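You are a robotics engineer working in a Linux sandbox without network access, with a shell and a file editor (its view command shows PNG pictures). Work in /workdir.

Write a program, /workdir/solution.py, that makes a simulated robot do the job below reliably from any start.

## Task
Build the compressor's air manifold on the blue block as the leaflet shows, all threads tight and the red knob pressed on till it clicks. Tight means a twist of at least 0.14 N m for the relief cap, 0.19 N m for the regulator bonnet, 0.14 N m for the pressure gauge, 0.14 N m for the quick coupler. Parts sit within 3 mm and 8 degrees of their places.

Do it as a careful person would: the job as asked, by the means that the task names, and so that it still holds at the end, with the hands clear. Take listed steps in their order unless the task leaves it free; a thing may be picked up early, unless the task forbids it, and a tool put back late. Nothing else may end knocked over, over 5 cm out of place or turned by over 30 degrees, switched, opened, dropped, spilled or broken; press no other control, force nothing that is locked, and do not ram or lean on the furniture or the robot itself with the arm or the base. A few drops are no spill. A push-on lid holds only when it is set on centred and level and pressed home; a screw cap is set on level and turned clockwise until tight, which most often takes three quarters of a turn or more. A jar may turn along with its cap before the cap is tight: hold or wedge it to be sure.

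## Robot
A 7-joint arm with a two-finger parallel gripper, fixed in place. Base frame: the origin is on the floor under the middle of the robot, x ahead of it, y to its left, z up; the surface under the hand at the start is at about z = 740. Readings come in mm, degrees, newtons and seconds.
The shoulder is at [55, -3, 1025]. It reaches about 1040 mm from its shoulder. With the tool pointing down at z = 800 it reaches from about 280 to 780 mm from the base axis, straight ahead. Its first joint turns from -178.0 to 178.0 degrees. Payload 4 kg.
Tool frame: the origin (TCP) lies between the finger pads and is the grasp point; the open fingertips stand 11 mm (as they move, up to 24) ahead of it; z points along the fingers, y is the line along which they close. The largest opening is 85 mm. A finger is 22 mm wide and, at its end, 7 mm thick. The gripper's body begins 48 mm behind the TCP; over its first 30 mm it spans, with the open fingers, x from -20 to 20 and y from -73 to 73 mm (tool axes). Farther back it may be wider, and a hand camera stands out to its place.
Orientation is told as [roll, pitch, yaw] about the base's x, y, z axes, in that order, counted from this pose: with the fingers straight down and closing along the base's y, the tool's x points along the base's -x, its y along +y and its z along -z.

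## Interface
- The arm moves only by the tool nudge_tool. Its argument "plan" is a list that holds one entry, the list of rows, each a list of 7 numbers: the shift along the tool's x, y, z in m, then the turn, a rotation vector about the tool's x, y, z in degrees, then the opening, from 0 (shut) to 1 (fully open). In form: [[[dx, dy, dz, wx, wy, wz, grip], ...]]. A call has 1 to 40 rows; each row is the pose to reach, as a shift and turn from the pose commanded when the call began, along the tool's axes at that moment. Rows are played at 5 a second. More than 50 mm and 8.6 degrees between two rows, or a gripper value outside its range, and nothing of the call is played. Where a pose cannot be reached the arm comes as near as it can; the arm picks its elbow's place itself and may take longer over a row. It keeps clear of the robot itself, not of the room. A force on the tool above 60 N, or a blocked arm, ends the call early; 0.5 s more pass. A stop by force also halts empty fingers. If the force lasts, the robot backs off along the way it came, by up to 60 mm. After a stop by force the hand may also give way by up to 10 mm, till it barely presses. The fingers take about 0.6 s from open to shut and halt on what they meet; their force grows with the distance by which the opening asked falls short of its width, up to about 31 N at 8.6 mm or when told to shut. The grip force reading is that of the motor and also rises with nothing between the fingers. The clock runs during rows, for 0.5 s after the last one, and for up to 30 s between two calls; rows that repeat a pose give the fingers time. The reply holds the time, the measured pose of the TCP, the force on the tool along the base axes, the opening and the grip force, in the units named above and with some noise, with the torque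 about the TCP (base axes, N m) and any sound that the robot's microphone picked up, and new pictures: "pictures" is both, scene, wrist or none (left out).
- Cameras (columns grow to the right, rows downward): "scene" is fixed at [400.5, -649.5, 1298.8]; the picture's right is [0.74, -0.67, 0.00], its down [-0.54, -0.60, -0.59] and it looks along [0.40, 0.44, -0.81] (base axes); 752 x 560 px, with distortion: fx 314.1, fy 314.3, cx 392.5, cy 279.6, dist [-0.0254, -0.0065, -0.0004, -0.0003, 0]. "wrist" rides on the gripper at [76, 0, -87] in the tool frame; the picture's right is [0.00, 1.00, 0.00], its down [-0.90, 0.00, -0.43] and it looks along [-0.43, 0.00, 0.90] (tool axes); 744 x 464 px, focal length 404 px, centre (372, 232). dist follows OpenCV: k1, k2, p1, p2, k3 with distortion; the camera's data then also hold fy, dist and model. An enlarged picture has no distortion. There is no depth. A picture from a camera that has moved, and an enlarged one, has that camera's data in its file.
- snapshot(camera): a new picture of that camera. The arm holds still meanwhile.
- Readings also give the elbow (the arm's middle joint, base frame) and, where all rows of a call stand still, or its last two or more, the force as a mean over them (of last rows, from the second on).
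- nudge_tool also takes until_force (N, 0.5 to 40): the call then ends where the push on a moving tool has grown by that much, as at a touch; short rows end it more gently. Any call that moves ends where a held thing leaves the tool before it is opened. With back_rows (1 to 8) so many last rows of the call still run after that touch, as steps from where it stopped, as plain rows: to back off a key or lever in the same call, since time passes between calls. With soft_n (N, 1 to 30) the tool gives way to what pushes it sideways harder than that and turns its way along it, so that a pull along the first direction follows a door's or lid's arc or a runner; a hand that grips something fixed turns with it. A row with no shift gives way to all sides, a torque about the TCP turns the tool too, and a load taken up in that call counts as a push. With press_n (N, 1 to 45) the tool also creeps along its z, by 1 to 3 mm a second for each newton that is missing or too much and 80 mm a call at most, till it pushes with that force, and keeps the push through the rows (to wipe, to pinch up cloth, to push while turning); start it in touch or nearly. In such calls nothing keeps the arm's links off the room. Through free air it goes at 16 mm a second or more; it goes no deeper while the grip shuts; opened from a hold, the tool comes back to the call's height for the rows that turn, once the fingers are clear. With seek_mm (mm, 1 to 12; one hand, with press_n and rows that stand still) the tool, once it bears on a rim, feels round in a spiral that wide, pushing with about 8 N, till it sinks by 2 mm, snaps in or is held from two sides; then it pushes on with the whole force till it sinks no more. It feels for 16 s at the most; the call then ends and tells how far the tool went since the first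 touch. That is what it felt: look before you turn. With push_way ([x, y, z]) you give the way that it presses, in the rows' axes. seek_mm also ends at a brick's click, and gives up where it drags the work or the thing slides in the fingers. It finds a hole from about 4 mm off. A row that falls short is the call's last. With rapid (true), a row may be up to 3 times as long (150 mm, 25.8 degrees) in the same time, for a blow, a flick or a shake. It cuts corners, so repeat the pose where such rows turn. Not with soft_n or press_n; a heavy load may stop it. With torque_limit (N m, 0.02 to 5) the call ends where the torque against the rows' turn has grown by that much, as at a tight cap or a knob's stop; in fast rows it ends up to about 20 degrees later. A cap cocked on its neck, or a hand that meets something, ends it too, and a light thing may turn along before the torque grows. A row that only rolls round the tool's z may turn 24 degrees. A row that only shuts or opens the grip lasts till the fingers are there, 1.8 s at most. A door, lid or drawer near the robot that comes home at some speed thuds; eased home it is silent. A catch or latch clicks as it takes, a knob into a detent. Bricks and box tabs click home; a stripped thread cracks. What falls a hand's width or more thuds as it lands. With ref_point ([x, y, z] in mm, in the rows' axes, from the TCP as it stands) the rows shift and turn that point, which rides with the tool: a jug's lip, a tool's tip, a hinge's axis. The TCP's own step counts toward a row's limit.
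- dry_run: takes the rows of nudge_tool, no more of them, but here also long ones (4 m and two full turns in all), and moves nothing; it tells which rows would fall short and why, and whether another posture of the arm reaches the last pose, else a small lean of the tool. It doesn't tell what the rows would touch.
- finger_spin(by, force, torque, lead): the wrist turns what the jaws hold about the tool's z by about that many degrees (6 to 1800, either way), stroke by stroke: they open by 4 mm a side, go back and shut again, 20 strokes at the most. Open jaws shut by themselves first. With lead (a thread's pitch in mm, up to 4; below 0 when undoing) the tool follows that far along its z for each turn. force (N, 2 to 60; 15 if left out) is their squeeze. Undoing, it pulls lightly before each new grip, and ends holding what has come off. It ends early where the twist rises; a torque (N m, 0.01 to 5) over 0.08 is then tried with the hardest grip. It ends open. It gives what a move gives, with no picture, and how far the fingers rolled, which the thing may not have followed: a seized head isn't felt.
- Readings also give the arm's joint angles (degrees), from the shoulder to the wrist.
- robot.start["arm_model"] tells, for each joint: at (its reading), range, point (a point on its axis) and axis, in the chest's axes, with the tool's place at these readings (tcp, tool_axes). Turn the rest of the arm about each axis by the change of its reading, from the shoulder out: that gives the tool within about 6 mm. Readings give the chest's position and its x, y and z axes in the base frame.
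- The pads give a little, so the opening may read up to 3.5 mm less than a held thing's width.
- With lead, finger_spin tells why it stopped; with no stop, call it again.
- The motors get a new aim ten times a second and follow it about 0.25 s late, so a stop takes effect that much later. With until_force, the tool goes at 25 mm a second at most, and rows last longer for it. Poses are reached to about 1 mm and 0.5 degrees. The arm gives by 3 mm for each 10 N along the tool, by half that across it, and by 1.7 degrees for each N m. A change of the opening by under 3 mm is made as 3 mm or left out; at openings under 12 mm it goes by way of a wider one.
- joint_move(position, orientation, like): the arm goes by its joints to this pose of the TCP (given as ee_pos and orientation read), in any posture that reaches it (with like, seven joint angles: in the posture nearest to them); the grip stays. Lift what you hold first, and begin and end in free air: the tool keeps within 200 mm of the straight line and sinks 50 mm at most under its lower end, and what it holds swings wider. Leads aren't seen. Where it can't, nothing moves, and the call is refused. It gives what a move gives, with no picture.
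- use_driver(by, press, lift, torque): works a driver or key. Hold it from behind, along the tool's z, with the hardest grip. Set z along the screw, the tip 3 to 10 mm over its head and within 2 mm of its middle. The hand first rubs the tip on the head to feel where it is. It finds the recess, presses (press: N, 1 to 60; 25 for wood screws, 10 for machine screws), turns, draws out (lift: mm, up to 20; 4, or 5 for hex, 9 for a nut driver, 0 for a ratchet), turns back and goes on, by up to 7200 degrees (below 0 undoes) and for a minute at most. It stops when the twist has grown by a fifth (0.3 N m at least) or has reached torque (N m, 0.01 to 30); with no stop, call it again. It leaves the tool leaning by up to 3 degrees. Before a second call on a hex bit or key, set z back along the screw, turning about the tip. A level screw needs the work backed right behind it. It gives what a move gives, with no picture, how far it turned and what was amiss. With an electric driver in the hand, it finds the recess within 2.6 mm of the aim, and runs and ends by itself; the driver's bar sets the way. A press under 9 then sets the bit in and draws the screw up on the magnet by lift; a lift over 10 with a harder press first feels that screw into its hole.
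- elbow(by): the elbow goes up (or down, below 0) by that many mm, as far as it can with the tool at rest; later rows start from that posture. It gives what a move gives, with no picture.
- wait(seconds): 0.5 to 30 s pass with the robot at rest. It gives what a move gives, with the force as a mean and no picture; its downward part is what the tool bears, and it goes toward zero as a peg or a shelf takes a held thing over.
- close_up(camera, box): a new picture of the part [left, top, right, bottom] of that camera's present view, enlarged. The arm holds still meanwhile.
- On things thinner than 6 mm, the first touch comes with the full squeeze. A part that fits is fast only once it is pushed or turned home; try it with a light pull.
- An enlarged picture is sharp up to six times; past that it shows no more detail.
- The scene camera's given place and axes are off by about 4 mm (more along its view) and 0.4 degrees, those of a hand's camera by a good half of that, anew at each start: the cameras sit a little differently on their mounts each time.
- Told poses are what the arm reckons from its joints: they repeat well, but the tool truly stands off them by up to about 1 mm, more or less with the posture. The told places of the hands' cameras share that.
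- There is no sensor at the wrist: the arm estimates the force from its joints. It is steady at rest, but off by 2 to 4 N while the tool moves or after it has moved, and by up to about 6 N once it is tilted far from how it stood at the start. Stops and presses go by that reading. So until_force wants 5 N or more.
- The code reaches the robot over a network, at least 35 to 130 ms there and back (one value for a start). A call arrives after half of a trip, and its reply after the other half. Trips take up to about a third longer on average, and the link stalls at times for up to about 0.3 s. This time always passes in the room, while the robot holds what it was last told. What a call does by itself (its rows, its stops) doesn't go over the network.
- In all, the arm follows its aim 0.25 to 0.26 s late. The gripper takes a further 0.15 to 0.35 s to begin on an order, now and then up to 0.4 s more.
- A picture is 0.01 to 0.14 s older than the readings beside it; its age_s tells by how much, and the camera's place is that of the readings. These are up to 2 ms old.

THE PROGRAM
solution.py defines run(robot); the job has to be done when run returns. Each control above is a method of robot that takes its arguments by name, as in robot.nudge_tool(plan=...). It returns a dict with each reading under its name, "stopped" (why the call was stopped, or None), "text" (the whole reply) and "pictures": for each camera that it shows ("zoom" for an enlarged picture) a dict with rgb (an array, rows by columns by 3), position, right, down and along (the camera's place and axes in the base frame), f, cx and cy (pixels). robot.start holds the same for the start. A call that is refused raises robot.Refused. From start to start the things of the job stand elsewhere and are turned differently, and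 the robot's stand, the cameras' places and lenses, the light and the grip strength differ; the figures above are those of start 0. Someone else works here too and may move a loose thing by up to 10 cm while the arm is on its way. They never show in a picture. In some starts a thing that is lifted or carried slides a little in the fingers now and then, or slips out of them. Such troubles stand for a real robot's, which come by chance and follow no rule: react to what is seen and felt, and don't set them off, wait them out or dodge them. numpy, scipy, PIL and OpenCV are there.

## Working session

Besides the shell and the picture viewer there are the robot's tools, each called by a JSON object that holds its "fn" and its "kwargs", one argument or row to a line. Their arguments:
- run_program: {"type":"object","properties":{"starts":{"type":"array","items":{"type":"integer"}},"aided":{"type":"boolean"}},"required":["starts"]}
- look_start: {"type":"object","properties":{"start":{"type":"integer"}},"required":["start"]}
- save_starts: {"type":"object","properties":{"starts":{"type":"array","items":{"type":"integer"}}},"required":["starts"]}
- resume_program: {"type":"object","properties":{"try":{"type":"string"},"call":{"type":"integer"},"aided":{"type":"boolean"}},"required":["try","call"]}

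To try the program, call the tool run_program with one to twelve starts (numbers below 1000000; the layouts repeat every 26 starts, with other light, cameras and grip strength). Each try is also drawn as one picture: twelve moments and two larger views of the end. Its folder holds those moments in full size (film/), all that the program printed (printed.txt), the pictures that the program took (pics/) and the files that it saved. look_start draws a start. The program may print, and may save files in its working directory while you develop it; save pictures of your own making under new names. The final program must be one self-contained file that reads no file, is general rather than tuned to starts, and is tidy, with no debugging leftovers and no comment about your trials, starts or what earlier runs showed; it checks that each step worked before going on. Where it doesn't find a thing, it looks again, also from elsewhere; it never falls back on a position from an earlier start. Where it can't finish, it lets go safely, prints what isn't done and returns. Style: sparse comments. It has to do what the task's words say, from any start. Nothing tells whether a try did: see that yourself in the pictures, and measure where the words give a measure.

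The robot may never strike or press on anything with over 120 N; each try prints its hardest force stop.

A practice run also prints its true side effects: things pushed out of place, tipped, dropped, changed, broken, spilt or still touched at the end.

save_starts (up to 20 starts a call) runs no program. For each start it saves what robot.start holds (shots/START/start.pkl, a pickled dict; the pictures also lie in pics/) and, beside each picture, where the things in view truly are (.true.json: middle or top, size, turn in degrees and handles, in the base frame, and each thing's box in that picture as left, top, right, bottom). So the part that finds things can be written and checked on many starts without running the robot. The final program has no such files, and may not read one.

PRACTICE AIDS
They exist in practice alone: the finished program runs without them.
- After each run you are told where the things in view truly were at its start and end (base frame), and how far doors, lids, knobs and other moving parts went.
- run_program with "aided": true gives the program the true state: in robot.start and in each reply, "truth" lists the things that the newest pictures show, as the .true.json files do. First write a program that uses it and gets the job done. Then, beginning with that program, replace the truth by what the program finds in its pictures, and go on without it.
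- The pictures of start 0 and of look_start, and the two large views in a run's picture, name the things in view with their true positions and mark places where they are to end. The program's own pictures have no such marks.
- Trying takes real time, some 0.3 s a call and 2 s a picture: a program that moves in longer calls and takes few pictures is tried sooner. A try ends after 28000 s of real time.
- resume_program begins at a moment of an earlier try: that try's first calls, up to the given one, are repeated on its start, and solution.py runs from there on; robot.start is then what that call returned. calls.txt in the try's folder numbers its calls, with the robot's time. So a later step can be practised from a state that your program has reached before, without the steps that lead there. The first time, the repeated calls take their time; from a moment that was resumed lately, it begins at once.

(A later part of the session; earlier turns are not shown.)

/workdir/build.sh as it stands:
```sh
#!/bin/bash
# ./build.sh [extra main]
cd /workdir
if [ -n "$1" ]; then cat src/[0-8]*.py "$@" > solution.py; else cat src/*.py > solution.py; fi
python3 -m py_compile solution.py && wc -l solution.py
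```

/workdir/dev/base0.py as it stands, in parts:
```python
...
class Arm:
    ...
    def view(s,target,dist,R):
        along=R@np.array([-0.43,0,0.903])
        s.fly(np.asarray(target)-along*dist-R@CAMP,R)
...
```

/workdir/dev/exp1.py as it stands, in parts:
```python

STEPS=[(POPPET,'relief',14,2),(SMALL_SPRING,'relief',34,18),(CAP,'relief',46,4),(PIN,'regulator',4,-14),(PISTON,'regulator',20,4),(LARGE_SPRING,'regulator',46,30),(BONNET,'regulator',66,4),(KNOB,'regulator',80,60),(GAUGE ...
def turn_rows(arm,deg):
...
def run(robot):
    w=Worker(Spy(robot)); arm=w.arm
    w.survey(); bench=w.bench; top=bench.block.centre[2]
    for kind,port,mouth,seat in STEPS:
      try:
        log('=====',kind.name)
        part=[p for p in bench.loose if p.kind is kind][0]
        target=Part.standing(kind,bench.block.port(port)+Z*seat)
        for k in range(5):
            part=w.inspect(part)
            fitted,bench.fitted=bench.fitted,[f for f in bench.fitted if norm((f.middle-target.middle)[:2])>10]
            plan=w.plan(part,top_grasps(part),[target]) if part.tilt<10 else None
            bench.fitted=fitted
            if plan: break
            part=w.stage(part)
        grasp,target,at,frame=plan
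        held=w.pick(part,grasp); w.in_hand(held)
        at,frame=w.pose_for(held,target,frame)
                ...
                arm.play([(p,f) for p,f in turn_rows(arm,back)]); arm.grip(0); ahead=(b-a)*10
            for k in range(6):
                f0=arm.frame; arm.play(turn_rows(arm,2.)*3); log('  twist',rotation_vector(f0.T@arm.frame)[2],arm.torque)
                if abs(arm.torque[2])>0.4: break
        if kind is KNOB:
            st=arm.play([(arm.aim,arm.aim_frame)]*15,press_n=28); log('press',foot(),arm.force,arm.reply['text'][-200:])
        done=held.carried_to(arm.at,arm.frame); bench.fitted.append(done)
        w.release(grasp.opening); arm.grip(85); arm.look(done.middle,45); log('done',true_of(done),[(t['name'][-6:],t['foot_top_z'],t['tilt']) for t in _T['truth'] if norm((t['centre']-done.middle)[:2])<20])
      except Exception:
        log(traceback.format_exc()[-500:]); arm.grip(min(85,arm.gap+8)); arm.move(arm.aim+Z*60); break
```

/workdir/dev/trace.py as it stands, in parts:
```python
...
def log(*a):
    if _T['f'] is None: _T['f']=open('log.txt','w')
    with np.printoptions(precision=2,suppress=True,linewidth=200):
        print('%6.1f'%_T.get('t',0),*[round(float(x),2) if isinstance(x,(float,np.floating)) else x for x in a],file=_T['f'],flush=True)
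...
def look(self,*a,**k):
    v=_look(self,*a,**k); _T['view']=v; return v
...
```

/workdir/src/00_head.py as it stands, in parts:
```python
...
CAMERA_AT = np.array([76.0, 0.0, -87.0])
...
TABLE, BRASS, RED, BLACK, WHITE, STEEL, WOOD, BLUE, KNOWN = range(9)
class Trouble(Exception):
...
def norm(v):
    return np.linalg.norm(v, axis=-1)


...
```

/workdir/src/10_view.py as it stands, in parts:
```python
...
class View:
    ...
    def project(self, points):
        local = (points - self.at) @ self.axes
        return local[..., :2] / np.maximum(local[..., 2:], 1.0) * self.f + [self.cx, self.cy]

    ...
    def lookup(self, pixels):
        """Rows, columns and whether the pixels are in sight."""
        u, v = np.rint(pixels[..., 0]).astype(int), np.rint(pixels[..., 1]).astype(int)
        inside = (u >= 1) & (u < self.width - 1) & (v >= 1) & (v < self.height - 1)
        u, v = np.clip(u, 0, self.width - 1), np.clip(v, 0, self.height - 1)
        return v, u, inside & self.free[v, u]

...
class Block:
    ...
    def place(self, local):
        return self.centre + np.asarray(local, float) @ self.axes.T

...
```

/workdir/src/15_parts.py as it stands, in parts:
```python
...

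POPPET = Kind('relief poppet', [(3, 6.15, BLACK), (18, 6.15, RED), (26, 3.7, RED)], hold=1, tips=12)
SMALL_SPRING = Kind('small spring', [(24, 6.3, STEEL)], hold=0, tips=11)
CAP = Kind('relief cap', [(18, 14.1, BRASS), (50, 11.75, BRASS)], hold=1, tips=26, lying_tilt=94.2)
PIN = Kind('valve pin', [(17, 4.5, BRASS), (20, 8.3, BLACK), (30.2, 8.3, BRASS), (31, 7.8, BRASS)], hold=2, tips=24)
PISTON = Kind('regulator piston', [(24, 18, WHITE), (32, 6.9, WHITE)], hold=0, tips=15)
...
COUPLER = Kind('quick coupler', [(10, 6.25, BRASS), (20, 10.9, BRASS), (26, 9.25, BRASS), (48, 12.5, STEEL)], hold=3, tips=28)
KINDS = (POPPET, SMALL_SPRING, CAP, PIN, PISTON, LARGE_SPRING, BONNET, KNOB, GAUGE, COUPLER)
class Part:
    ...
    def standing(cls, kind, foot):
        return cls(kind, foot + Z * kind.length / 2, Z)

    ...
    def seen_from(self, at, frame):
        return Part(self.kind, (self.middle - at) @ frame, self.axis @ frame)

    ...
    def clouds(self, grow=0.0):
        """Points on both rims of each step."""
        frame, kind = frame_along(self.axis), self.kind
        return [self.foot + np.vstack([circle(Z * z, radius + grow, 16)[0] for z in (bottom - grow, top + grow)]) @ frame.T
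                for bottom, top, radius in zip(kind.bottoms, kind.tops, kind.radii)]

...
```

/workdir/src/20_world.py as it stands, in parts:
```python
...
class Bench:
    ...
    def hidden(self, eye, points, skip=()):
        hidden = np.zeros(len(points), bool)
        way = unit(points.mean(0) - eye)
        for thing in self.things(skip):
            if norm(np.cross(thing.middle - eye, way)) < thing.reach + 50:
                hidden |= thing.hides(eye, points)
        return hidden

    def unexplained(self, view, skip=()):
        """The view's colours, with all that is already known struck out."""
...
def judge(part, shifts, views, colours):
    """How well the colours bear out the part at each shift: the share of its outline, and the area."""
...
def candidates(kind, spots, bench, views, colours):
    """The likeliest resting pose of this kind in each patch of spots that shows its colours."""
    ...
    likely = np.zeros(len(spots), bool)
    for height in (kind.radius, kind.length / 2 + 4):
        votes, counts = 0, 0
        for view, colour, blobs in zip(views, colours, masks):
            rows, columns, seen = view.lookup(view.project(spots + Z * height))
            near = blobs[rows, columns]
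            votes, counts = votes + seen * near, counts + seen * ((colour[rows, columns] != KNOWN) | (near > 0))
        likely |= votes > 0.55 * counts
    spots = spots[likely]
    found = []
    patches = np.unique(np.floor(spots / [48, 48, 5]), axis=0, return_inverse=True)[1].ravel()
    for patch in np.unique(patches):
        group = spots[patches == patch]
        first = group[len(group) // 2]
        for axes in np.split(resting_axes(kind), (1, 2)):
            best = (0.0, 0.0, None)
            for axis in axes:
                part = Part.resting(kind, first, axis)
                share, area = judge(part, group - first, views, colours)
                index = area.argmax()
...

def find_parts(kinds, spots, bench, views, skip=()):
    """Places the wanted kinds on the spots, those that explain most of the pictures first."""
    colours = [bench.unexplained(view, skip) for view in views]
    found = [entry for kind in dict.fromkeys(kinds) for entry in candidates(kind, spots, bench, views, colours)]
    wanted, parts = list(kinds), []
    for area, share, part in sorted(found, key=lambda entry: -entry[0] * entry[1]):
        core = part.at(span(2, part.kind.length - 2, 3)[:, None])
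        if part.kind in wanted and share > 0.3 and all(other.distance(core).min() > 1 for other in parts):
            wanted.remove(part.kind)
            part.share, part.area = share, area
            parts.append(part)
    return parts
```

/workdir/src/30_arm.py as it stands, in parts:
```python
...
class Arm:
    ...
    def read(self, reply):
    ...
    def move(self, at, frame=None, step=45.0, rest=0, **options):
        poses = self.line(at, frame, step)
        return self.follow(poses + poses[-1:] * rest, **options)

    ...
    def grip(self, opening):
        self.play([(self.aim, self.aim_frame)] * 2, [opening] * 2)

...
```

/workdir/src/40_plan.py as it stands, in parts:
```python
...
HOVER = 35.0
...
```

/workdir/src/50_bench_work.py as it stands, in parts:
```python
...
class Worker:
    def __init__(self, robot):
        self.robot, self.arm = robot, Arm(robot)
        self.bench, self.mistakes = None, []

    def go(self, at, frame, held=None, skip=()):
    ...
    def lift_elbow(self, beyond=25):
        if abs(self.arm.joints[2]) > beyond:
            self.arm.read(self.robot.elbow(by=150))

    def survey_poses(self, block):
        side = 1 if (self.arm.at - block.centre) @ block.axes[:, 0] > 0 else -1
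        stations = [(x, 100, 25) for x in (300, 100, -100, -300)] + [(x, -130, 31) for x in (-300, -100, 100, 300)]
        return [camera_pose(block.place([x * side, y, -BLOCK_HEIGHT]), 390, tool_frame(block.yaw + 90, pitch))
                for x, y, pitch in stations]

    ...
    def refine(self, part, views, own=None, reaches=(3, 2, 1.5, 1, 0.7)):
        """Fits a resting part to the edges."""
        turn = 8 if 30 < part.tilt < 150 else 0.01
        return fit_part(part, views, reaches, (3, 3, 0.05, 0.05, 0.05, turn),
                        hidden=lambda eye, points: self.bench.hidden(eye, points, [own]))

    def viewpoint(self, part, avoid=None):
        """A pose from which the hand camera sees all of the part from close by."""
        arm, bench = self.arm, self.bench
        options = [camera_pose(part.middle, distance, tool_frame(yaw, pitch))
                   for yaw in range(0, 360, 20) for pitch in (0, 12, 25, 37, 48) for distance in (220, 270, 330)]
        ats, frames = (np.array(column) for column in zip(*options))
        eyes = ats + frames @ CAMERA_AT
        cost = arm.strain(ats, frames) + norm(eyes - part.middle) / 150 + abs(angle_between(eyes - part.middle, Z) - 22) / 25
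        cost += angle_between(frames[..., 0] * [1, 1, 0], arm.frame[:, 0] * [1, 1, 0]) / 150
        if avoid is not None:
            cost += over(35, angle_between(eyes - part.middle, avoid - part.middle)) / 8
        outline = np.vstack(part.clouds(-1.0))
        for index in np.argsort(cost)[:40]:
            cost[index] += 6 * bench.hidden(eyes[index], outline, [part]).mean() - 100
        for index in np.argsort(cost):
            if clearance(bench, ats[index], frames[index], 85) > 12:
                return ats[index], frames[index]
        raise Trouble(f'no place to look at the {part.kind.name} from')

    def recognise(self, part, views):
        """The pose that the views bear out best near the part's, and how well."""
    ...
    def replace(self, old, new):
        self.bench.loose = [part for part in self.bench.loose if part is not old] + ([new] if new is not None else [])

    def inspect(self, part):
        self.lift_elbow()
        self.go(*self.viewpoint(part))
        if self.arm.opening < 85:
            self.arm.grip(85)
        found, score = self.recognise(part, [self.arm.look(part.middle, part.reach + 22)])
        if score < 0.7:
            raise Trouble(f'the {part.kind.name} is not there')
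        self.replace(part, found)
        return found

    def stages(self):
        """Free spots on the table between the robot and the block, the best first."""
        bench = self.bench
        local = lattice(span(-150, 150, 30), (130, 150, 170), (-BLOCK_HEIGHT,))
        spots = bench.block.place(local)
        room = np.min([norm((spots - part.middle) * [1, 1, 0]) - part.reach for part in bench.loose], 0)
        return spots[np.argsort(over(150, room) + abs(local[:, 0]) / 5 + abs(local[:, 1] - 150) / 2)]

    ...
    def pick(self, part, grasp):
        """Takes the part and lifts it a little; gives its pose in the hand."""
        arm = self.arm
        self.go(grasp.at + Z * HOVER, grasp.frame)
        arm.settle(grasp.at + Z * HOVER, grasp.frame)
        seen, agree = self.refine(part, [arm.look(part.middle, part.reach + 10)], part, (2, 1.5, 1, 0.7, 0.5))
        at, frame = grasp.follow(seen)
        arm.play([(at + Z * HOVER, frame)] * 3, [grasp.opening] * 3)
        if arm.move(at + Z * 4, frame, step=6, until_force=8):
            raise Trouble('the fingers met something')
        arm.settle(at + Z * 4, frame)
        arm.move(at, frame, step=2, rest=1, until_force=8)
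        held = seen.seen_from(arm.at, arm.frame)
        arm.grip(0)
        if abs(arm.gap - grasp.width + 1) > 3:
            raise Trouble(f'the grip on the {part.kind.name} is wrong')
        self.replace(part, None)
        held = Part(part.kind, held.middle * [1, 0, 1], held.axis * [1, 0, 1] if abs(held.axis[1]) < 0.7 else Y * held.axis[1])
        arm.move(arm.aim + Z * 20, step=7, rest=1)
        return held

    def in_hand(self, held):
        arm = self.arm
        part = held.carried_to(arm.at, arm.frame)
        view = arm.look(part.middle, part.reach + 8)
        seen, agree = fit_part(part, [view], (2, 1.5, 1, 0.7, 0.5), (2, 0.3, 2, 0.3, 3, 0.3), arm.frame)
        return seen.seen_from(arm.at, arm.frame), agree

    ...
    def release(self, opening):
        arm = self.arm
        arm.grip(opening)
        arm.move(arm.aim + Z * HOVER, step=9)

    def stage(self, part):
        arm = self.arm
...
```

```bash
cd /workdir && python3 - <<'EOF'
p='src/50_bench_work.py'; s=open(p).read()
a=s.index("    def inspect(self"); b=s.index("    def stages(self")
s=s[:a]+'''    def missing(self):
        kinds = list(KINDS + (COUPLER,))
        for part in self.bench.loose + self.bench.fitted:
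            kinds.remove(part.kind)
        return kinds

    def take_stock(self, views):
        """Strikes off the parts that are no longer in their places and looks for all that are missing."""
        bench = self.bench
        for part in list(bench.loose):
            outline = np.vstack(part.clouds(-1.0))
            clear = [view for view in views if view.lookup(view.project(outline))[2].mean() > 0.9
                     and bench.hidden(view.at, outline, [part]).mean() < 0.3]
            if clear and judge(part, np.zeros((1, 3)), clear, [bench.unexplained(view, [part]) for view in clear])[0] < 0.15:
                self.lose(part)
        if self.missing():
            spots = self.spots()
            spots = spots[np.any([view.lookup(view.project(spots))[2] for view in views], 0)]
            for part in find_parts(self.missing(), spots, bench, views, self.mistakes):
                bench.loose.append(self.refine(part, views)[0])

    def lose(self, part):
        self.last_seen[part.kind] = part.middle
        self.replace(part, None)

    def search(self, kind):
        """Looks round the place where the part was last seen, then over the whole bench."""
        arm, bench = self.arm, self.bench
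        rounds = [self.survey_poses(bench.block)]
        if kind in self.last_seen:
            spot = Part.standing(kind, self.last_seen[kind] * [1, 1, 0] + Z * bench.table)
            first = self.viewpoint(spot, distances=(340, 380))
            rounds.insert(0, [first, self.viewpoint(spot, first[0] + first[1] @ CAMERA_AT, (340, 380))])
        for poses in rounds:
            views = []
            for pose in poses:
                self.go(*pose)
                views.append(arm.look())
            self.take_stock(views)
            if any(part.kind is kind for part in bench.loose):
                return

    def find(self, kind):
        """A loose part of this kind, freshly seen from close by."""
        arm = self.arm
        for _ in range(5):
            parts = [part for part in self.bench.loose if part.kind is kind]
            if not parts:
                self.search(kind)
                continue
            part = min(parts, key=lambda part: part.tilt + norm(part.middle - self.bench.block.place(Y * 150)))
            found = self.inspect(part)
            if found is not None:
                return found
        raise Trouble(f'the {kind.name} is nowhere to be seen')

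    def inspect(self, part):
        arm = self.arm
        self.lift_elbow()
        self.go(*self.viewpoint(part))
        found, score = self.recognise(part, [arm.look(part.middle, part.reach + 22)])
        if score > 0.9:
            self.replace(part, found)
        else:
            self.lose(part)
            self.mistakes.append(part)
        self.take_stock([arm.look()])
        return found if any(found is part for part in self.bench.loose) else None

'''+s[b:]
s=s.replace("self.bench, self.mistakes = None, []","self.bench, self.mistakes, self.last_seen = None, [], {}")
s=s.replace("def viewpoint(self, part, avoid=None):","def viewpoint(self, part, avoid=None, distances=(270, 320)):")
s=s.replace("for distance in (220, 270, 330)]","for distance in distances]")
s=s.replace('''        held = seen.seen_from(arm.at, arm.frame)
        arm.grip(0)
        if abs(arm.gap - grasp.width + 1) > 3:
            raise Trouble(f'the grip on the {part.kind.name} is wrong')
        self.replace(part, None)
''','''        arm.grip(0)
        held = seen.seen_from(arm.at, arm.frame)
        if abs(arm.gap - grasp.width + 1) > 3:
            raise Trouble(f'the grip on the {part.kind.name} is wrong')
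        self.lose(part)
''')
s=s.replace('''        arm.move(arm.aim + Z * 20, step=7, rest=1)
''','''        arm.move(arm.aim + Z * 20, step=7, rest=1)
        if arm.gap < grasp.width - 4:
            raise Trouble(f'the {part.kind.name} slipped out')
''')
s=s.replace("(2, 0.3, 2, 0.3, 3, 0.3)","(2, 0.7, 2, 0.3, 3, 0.3)")
s=s.replace('''        arm.move(arm.aim + Z * HOVER, step=9)
''','''        arm.move(arm.aim + Z * HOVER, step=9)
        arm.opening = 85.0
''') if False else s
open(p,'w').write(s)

p='src/20_world.py'; s=open(p).read()
s=s.replace("def find_parts(kinds, spots, bench, views, skip=()):","def find_parts(kinds, spots, bench, views, mistakes=()):")
s=s.replace("colours = [bench.unexplained(view, skip) for view in views]\n    found = [entry for kind in dict.fromkeys(kinds) for entry in candidates(kind, spots, bench, views, colours)]\n",
"colours = [bench.unexplained(view) for view in views]\n    found = [entry for kind in dict.fromkeys(kinds) for entry in candidates(kind, spots, bench, views, colours)\n             if not any(old.kind is kind and norm(old.middle - entry[2].middle) < 8 for old in mistakes)]\n")
s=s.replace('''    spots = spots[likely]
''','''    spots = spots[likely]
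    if not len(spots):
        return []
''')
open(p,'w').write(s)

p='src/15_parts.py'; s=open(p).read()
s=s.replace("[(3, 6.15, BLACK), (18, 6.15, RED), (26, 3.7, RED)]","[(3, 6.0, BLACK), (18, 6.0, RED), (26, 3.5, RED)]")
open(p,'w').write(s)

p='dev/exp1.py'; s=open(p).read()
s=s.replace("STEPS=[(POPPET,'relief',14,2),(SMALL_SPRING,'relief',34,18),(CAP,'relief',46,4),(PIN,'regulator',4,-14),(PISTON,'regulator',20,4)","STEPS=[(POPPET,'relief',14,5),(SMALL_SPRING,'relief',34,18),(CAP,'relief',46,4),(PIN,'regulator',4,-8),(PISTON,'regulator',20,4)")
s=s.replace('''      try:
        log('=====',kind.name)
        part=[p for p in bench.loose if p.kind is kind][0]
''','''     for attempt in range(3):
      try:
        log('=====',kind.name)
''').replace("part=w.inspect(part)","part=w.find(kind)")
s=s.replace('''      except Exception:
        log(traceback.format_exc()[-500:]); arm.grip(min(85,arm.gap+8)); arm.move(arm.aim+Z*60); break
''','''        break
      except Trouble as e:
        log('TROUBLE',e); arm.grip(min(85,arm.gap+8)); arm.move(arm.aim+Z*60); arm.grip(85)
      except Exception:
        log(traceback.format_exc()[-500:]); return
''')
open(p,'w').write(s)
p='src/50_bench_work.py'; s=open(p).read()
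s=s.replace('''        self.lift_elbow()
        self.go(*self.viewpoint(part))
''','''        self.lift_elbow()
        self.go(*self.viewpoint(part))
        if arm.opening < 85:
            arm.grip(85)
''')
open(p,'w').write(s)
EOF
./build.sh dev/trace.py dev/exp1.py
```

```text
1444 solution.py
```

{"fn": "run_program", "kwargs": {
  "starts": [0,1,5],
  "aided": true
}}

```text
start 0: the program ran to its end; ended at 210 s after 162 calls; force stops 0; side effects: none; picture: runs/012_start0/film.png
truly, at the start (base frame, mm): relief poppet middle [521.0, -45.0, 746.0], turned -92.0 degrees; small spring middle [719.0, 103.0, 776.0], turned -160.0 degrees; valve pin middle [861.0, 155.0, 755.0], turned -132.0 degrees; regulator piston middle [789.0, 153.0, 756.0], turned -33.0 degrees; large spring middle [725.0, 1.0, 780.0], turned 176.0 degrees; relief cap middle [591.0, 87.0, 753.0], turned -44.0 degrees; regulator bonnet middle [734.0, -137.0, 763.0], turned -162.0 degrees; regulator knob middle [654.0, -145.0, 752.0], turned 52.0 degrees; pressure gauge middle [596.0, -336.0, 760.0], turned 133.0 degrees; quick coupler middle [687.0, -451.0, 752.0], turned -28.0 degrees; quick coupler middle [537.0, -471.0, 752.0], turned 113.0 degrees
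truly, at the end (base frame, mm): relief poppet middle [453.0, -134.0, 746.0], turned -180.0 degrees; small spring middle [719.0, 103.0, 776.0], turned -160.0 degrees; valve pin middle [861.0, 155.0, 755.0], turned -132.0 degrees; regulator piston middle [789.0, 153.0, 756.0], turned -33.0 degrees; large spring middle [725.0, 1.0, 780.0], turned 176.0 degrees; relief cap middle [591.0, 87.0, 753.0], turned -44.0 degrees; regulator bonnet middle [734.0, -137.0, 763.0], turned -162.0 degrees; regulator knob middle [654.0, -145.0, 752.0], turned 52.0 degrees; pressure gauge middle [596.0, -336.0, 760.0], turned 133.0 degrees; quick coupler middle [687.0, -451.0, 752.0], turned -28.0 degrees; quick coupler middle [537.0, -471.0, 752.0], turned 113.0 degrees; manifold leaflet middle [911.0, -109.0, 873.0], turned -91.0 degrees

start 1: the program ran to its end; ended at 907 s after 658 calls; force stops 0; side effects: none; picture: runs/012_start1/film.png
truly, at the start (base frame, mm): relief poppet middle [335.0, -593.0, 753.0], turned 25.0 degrees; small spring middle [532.0, -473.0, 776.0], turned 136.0 degrees; valve pin middle [391.0, -547.0, 755.0], turned 103.0 degrees; regulator piston middle [259.0, -486.0, 756.0], turned -6.0 degrees; large spring middle [512.0, -523.0, 780.0], turned 136.0 degrees; relief cap middle [624.0, -336.0, 753.0], turned -179.0 degrees; regulator bonnet middle [32.0, -673.0, 763.0], turned 144.0 degrees; regulator knob middle [127.0, -758.0, 752.0], turned 13.0 degrees; pressure gauge middle [195.0, -584.0, 760.0], turned 30.0 degrees; quick coupler middle [243.0, -695.0, 753.0], turned -104.0 degrees; quick coupler middle [452.0, -609.0, 752.0], turned 1.0 degrees
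truly, at the end (base frame, mm): relief cap middle [422.0, -433.0, 810.0], turned -85.0 degrees; regulator bonnet middle [375.0, -480.0, 821.0], turned 169.0 degrees; regulator knob middle [375.0, -480.0, 859.0], turned -15.0 degrees; pressure gauge middle [322.0, -534.0, 790.0], turned -107.0 degrees; quick coupler middle [279.0, -576.0, 795.0], turned 86.0 degrees; quick coupler middle [244.0, -612.0, 795.0], turned 168.0 degrees; manifold leaflet middle [542.0, -755.0, 873.0], turned -135.0 degrees; long slat middle [-45.0, -867.0, 751.0], turned -135.0 degrees; long slat middle [-6.0, -907.0, 751.0], turned -135.0 degrees; long slat middle [-85.0, -827.0, 751.0], turned -135.0 degrees; long slat middle [34.0, -946.0, 751.0], turned -135.0 degrees

start 5: the program ran to its end; ended at 944 s after 707 calls; force stops 0; side effects: none; picture: runs/012_start5/film.png
truly, at the start (base frame, mm): relief poppet middle [672.0, 432.0, 753.0], turned 82.0 degrees; small spring middle [712.0, 277.0, 776.0], turned 176.0 degrees; valve pin middle [546.0, 111.0, 755.0], turned 108.0 degrees; regulator piston middle [555.0, 237.0, 756.0], turned 27.0 degrees; large spring middle [731.0, 194.0, 780.0], turned -177.0 degrees; relief cap middle [572.0, 393.0, 753.0], turned -88.0 degrees; regulator bonnet middle [666.0, -82.0, 763.0], turned 73.0 degrees; regulator knob middle [450.0, 72.0, 752.0], turned -79.0 degrees; pressure gauge middle [740.0, 38.0, 760.0], turned -104.0 degrees; quick coupler middle [541.0, -274.0, 752.0], turned 106.0 degrees; quick coupler middle [787.0, -224.0, 752.0], turned 81.0 degrees
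truly, at the end (base frame, mm): relief cap middle [605.0, 192.0, 809.0], turned -125.0 degrees; regulator bonnet middle [605.0, 126.0, 822.0], turned -21.0 degrees; regulator knob middle [605.0, 126.0, 860.0], turned -87.0 degrees; pressure gauge middle [605.0, 50.0, 790.0], turned -14.0 degrees; quick coupler middle [605.0, -10.0, 795.0], turned -3.0 degrees; quick coupler middle [605.0, -60.0, 795.0], turned 89.0 degrees; manifold leaflet middle [900.0, 101.0, 873.0], turned -93.0 degrees; beech dowel middle [770.0, -370.0, 811.0], turned -180.0 degrees; beech dowel middle [770.0, -410.0, 811.0], turned -180.0 degrees; long slat middle [581.0, -445.0, 751.0], turned -90.0 degrees; long slat middle [637.0, -445.0, 751.0], turned -90.0 degrees; long slat middle [525.0, -445.0, 751.0], turned -90.0 degrees; long slat middle [693.0, -445.0, 751.0], turned -90.0 degrees; beech dowel middle [770.0, -450.0, 811.0], turned -180.0 degrees
```

```bash
cd /workdir && ls runs | tail -20 && wc -l src/*.py dev/*.py
```

```text
009_start9
010_start0
010_start1
010_start11
010_start12
010_start2
010_start3
010_start4
010_start5
010_start6
010_start7
010_start8
010_start9
011_start0
011_start1
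011_start12
011_start5
012_start0
012_start1
012_start5
   97 src/00_head.py
   55 src/05_hand.py
  219 src/10_view.py
  141 src/15_parts.py
  253 src/20_world.py
  125 src/30_arm.py
  173 src/40_plan.py
  263 src/50_bench_work.py
   67 dev/base0.py
   31 dev/collect.py
   12 dev/data.py
   64 dev/exp1.py
   25 dev/lib.py
   18 dev/m1.py
   39 dev/m2.py
   28 dev/m3.py
   18 dev/m4.py
   30 dev/meas.py
   10 dev/mont.py
   10 dev/t_block.py
   35 dev/t_col.py
   14 dev/t_dbg.py
   15 dev/t_find.py
   16 dev/t_fit0.py
    6 dev/t_lab.py
   18 dev/t_leaf.py
   12 dev/t_map.py
   10 dev/t_ov.py
   35 dev/t_plan.py
   11 dev/t_prof.py
   25 dev/t_rack.py
    8 dev/t_tab.py
   54 dev/trace.py
   10 dev/v_hand.py
 1947 total
```

```bash
cd /workdir && cat runs/012_start0/log.txt | cut -c1-260 | tail -80; cat runs/012_start0/printed.txt | tail -20
```

```text
  33.8 survey [ 603.91 -131.7   776.87] 90.1 [ 2.47  1.01  1.82 -0.22 -0.    0.04] 11
  33.8 ===== relief poppet
  59.3   recognise relief poppet 1.71
  59.3 inspect relief poppet true-belief [ 1.9 -1.1 -0.9] tilt 90/90 moved [-0.96  0.23 -0.  ]
  76.1 pick relief poppet cost 2.28 lean 0.0 slant 90.0 w 12.0 gap 12.1 J [-26.  45. -32. 102.  32.  42. -24.] call 44
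  76.1   in_hand [-0.01 -0.33 -0.08] turn 0.13 agree 0.68 gap 12.1 true-belief [ 1.8  0.8 -0.5] tilt 90/90
  79.2   in_hand [-0.66  0.14 -0.34] turn 0.11 agree 0.72 gap 12.1 true-belief [ 0.3 -0.7 -0.7] tilt 90/90
  92.2   recognise relief poppet 1.65
  92.2 inspect relief poppet true-belief [ 0.7 -0.9 -0.9] tilt 90/90 moved [-1.62  1.86  0.  ]
 109.2 pick relief poppet cost 2.38 lean 0.0 slant 90.0 w 12.0 gap 12.1 J [-25.  37.  -8. 111.   9.  33. -79.] call 71
 109.2   in_hand [0.32 0.23 0.17] turn 0.27 agree 0.72 gap 12.1 true-belief [ 0.5 -1.8 -1. ] tilt 90/90
 110.2   in_hand [0.27 0.16 0.09] turn 0.27 agree 0.73 gap 12.1 true-belief [ 0.7 -1.5 -0.7] tilt 90/90
 122.8   recognise relief poppet 1.67
 122.8 inspect relief poppet true-belief [ 1.6 -1.6 -0.9] tilt 90/90 moved [-1.56  0.57  0.  ]
 139.8 pick relief poppet cost 2.58 lean 0.0 slant 90.0 w 12.0 gap 12.1 J [-25.  36.  -9. 112.  10.  32. -81.] call 98
 139.8   in_hand [-0.04  0.2   0.  ] turn 0.07 agree 0.67 gap 12.1 true-belief [ 0.4 -1.  -1.2] tilt 90/90
 140.8   in_hand [-0.37  0.31 -0.13] turn 0.07 agree 0.69 gap 12.1 true-belief [ 0.  -0.8 -1. ] tilt 90/90
 153.3   recognise relief poppet 1.73
 153.3 inspect relief poppet true-belief [ 1.6 -1.5 -0.9] tilt 90/90 moved [0.48 0.52 0.  ]
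 169.8 pick relief poppet cost 2.57 lean 0.0 slant 90.0 w 12.0 gap 12.1 J [-24.  37.  -8. 111.  10.  33. -81.] call 125
 169.8   in_hand [0.31 0.19 0.09] turn 0.09 agree 0.68 gap 12.1 true-belief [ 1.1 -1.3 -1.1] tilt 90/90
 170.9   in_hand [0.33 0.17 0.13] turn 0.09 agree 0.65 gap 12.1 true-belief [ 1.  -1.5 -0.7] tilt 90/90
 183.9   recognise relief poppet 1.77
 183.9 inspect relief poppet true-belief [ 1.7 -1.2 -0.9] tilt 90/90 moved [1.43 0.13 0.  ]
 200.3 pick relief poppet cost 2.33 lean 0.0 slant 90.0 w 12.0 gap 12.4 J [-25.  37.  -9. 111.   9.  33. -80.] call 152
 200.3   in_hand [0.27 0.26 0.17] turn 0.05 agree 0.72 gap 12.4 true-belief [ 0.7 -1.4 -0.6] tilt 90/90
 201.4   in_hand [0.12 0.19 0.04] turn 0.34 agree 0.74 gap 12.4 true-belief [ 0.1 -1.4 -0.2] tilt 90/90
 210.1 Traceback (most recent call last):
  File "solution.py", line 1400, in run
    grasp,target,at,frame=plan
    ^^^^^^^^^^^^^^^^^^^^^
TypeError: cannot unpack non-iterable NoneType object
```

```bash
cd /workdir && cat dev/exp1.py; cat dev/trace.py
```

```text
STEPS=[(POPPET,'relief',14,5),(SMALL_SPRING,'relief',34,18),(CAP,'relief',46,4),(PIN,'regulator',4,-8),(PISTON,'regulator',20,4),(LARGE_SPRING,'regulator',46,30),(BONNET,'regulator',66,4),(KNOB,'regulator',80,60),(GAUGE,'gauge',0,-5),(COUPLER,'inner',0,-5),(COUPLER,'outer',0,-5)]
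def turn_rows(arm,deg):
    n=int(np.ceil(abs(deg)/20)); return [(arm.aim,arm.aim_frame@rotation(Z*deg*k/n)) for k in range(1,n+1)]
def run(robot):
    w=Worker(Spy(robot)); arm=w.arm
    w.survey(); bench=w.bench; top=bench.block.centre[2]
    for kind,port,mouth,seat in STEPS:
     for attempt in range(3):
      try:
        log('=====',kind.name)
        target=Part.standing(kind,bench.block.port(port)+Z*seat)
        for k in range(5):
            part=w.find(kind)
            fitted,bench.fitted=bench.fitted,[f for f in bench.fitted if norm((f.middle-target.middle)[:2])>10]
            plan=w.plan(part,top_grasps(part),[target]) if part.tilt<10 else None
            bench.fitted=fitted
            if plan: break
            part=w.stage(part)
        grasp,target,at,frame=plan
        held=w.pick(part,grasp); w.in_hand(held)
        at,frame=w.pose_for(held,target,frame)
        up=mouth-seat
        w.go(at+Z*(up+18),frame,held); arm.settle(at+Z*(up+18),frame); w.in_hand(held)
        arm.move(at+Z*(up+3),step=6,until_force=6); arm.settle(at+Z*(up+3),frame)
        foot=lambda:(held.carried_to(arm.at,arm.frame).foot-bench.block.port(port))
        lim=min(10,clearance(bench,at,frame,grasp.opening,bench.fitted))
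        st=arm.move(at-Z*lim,step=1.0,rest=2,until_force=6)
        log('lower',foot(),st,arm.force,'lim',lim)
        if st:
            for k in range(4):
                arm.move(arm.aim-Z*1.5,rest=2); log('  push',foot(),arm.force)
        w.in_hand(held)
        if kind in (CAP,BONNET,GAUGE,COUPLER):
            fitted,bench.fitted=bench.fitted,[f for f in bench.fitted if norm((f.middle-target.middle)[:2])>10]
            yaws=split_lean(arm.aim_frame)[1]+np.arange(-180,181,10.)
            fr=np.array([tool_frame(y) for y in yaws]); ats=np.tile(arm.aim-Z*5,(len(yaws),1))
            ok=(clearance(bench,ats,fr,grasp.width+8)>1)&(abs(arm.posture(ats,fr)[3])<150)
            log('yaw ok',''.join('#' if o else '.' for o in ok)); bench.fitted=fitted
            a=b=18
            while a>0 and ok[a-1] and b-a<12: a-=1
            while b<36 and ok[b+1] and b-a<12: b+=1
            ahead=(18-a)*10; total=0
            for k in range(30):
                f0=arm.frame
                st=arm.play(turn_rows(arm,ahead),torque_limit=0.12,press_n=12) if ahead else None
                total+=rotation_vector(f0.T@arm.frame)[2]
                log('  turn',round(total),foot(),arm.force,arm.torque,st)
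                if st and total>100: break
                arm.grip(grasp.width+8)
                back=wrap(split_lean(arm.aim_frame)[1]-yaws[b]); back=back if back<0 else back-360
                arm.play([(p,f) for p,f in turn_rows(arm,back)]); arm.grip(0); ahead=(b-a)*10
            for k in range(6):
                f0=arm.frame; arm.play(turn_rows(arm,2.)*3); log('  twist',rotation_vector(f0.T@arm.frame)[2],arm.torque)
                if abs(arm.torque[2])>0.4: break
        if kind is KNOB:
            st=arm.play([(arm.aim,arm.aim_frame)]*15,press_n=28); log('press',foot(),arm.force,arm.reply['text'][-200:])
        done=held.carried_to(arm.at,arm.frame); bench.fitted.append(done)
        w.release(grasp.opening); arm.grip(85); arm.look(done.middle,45); log('done',true_of(done),[(t['name'][-6:],t['foot_top_z'],t['tilt']) for t in _T['truth'] if norm((t['centre']-done.middle)[:2])<20])
        break
      except Trouble as e:
        log('TROUBLE',e); arm.grip(min(85,arm.gap+8)); arm.move(arm.aim+Z*60); arm.grip(85)
      except Exception:
        log(traceback.format_exc()[-500:]); return

import pickle, time, traceback
_T=dict(f=None,n=0,robot=None,truth={})
def log(*a):
    if _T['f'] is None: _T['f']=open('log.txt','w')
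    with np.printoptions(precision=2,suppress=True,linewidth=200):
        print('%6.1f'%_T.get('t',0),*[round(float(x),2) if isinstance(x,(float,np.floating)) else x for x in a],file=_T['f'],flush=True)
def pack(v,**k):
    return dict(png=cv2.imencode('.jpg',v.rgb,[1,97,cv2.IMWRITE_JPEG_SAMPLING_FACTOR,cv2.IMWRITE_JPEG_SAMPLING_FACTOR_444])[1].tobytes(),position=v.told_at,right=v.told_axes[:,0],down=v.told_axes[:,1],along=v.told_axes[:,2],f=v.f,cx=v.cx,cy=v.cy,**k)
def keep(tag,**k):
    with open('keep.pkl','ab') as f: pickle.dump(dict(tag=tag,t=_T.get('t',0),**k),f)
def pp(p): return (p.kind.name,p.middle,p.axis)
class Spy:
    def __init__(self,robot): self._r=robot; self.start=robot.start; self.Refused=robot.Refused; self.calls=0
    def __getattr__(self,n):
        f=getattr(self._r,n)
        def g(**k):
            r=f(**k); self.calls+=1; _T['t']=r.get('t',_T.get('t',0)); _T['call']=self.calls
            if r.get('truth') is not None: _T['truth']=r['truth']
            lines=[l for l in r['text'].split('\n') if any(w in l for w in ('sound','short','heard','click','thud'))]
            if r.get('stopped') or lines: log('   !',n,self.calls,str(r.get('stopped'))[:90],' / '.join(lines)[:160])
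            return r
        return g
def true_of(part):
    c=[t for t in _T['truth'] if t['name']==part.kind.name]
    if not c: return 'no truth'
    t=min(c,key=lambda t:norm(t['centre']-part.middle))
    return 'true-belief %s tilt %s/%.0f'%((np.array(t['centre'])-part.middle).round(1),t['tilt'],part.tilt)
_look=Arm.look
def look(self,*a,**k):
    v=_look(self,*a,**k); _T['view']=v; return v
Arm.look=look
def wrap_method(cls,name,after):
    f=getattr(cls,name)
    def g(self,*a,**k):
        r=f(self,*a,**k); after(self,r,*a,**k); return r
    setattr(cls,name,g)
def _inspect(self,r,part):
    if r is not None: log('inspect',r.kind.name,true_of(r),'moved',r.middle-part.middle)
wrap_method(Worker,'inspect',_inspect)
def _rec(self,r,part,views):
    log('  recognise',part.kind.name,r[1]); keep('recognise',views=[pack(v,gap=self.arm.gap) for v in views],mount=self.arm.mount,part=pp(part),found=r[0] and pp(r[0]),truth=_T['truth'],block=(self.bench.block.centre,self.bench.block.yaw))
wrap_method(Worker,'recognise',_rec)
def _inhand(self,r,held,*a,**k):
    arm=self.arm
    log('  in_hand',r[0].middle-held.middle,'turn',angle_between(r[0].axis,held.axis),'agree',r[1],'gap',arm.gap,true_of(held.carried_to(arm.at,arm.frame)))
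    keep('in_hand',view=pack(_T['view'],gap=arm.gap),mount=arm.mount,held=pp(held),seen=pp(r[0]),at=arm.at,frame=arm.frame,truth=_T['truth'])
wrap_method(Worker,'in_hand',_inhand)
def _pick(self,r,part,g):
    log('pick',part.kind.name,'cost',g.cost,'lean',angle_between(g.frame[:,2],-Z),'slant',angle_between(g.held.axis,-Z),'w',g.width,'gap',self.arm.gap,'J',self.arm.joints.round(),'call',_T['call'])
wrap_method(Worker,'pick',_pick)
def _survey(self,r):
    log('survey',self.bench.block.centre,self.bench.block.yaw,self.arm.mount,len(self.bench.loose))
wrap_method(Worker,'survey',_survey)
```

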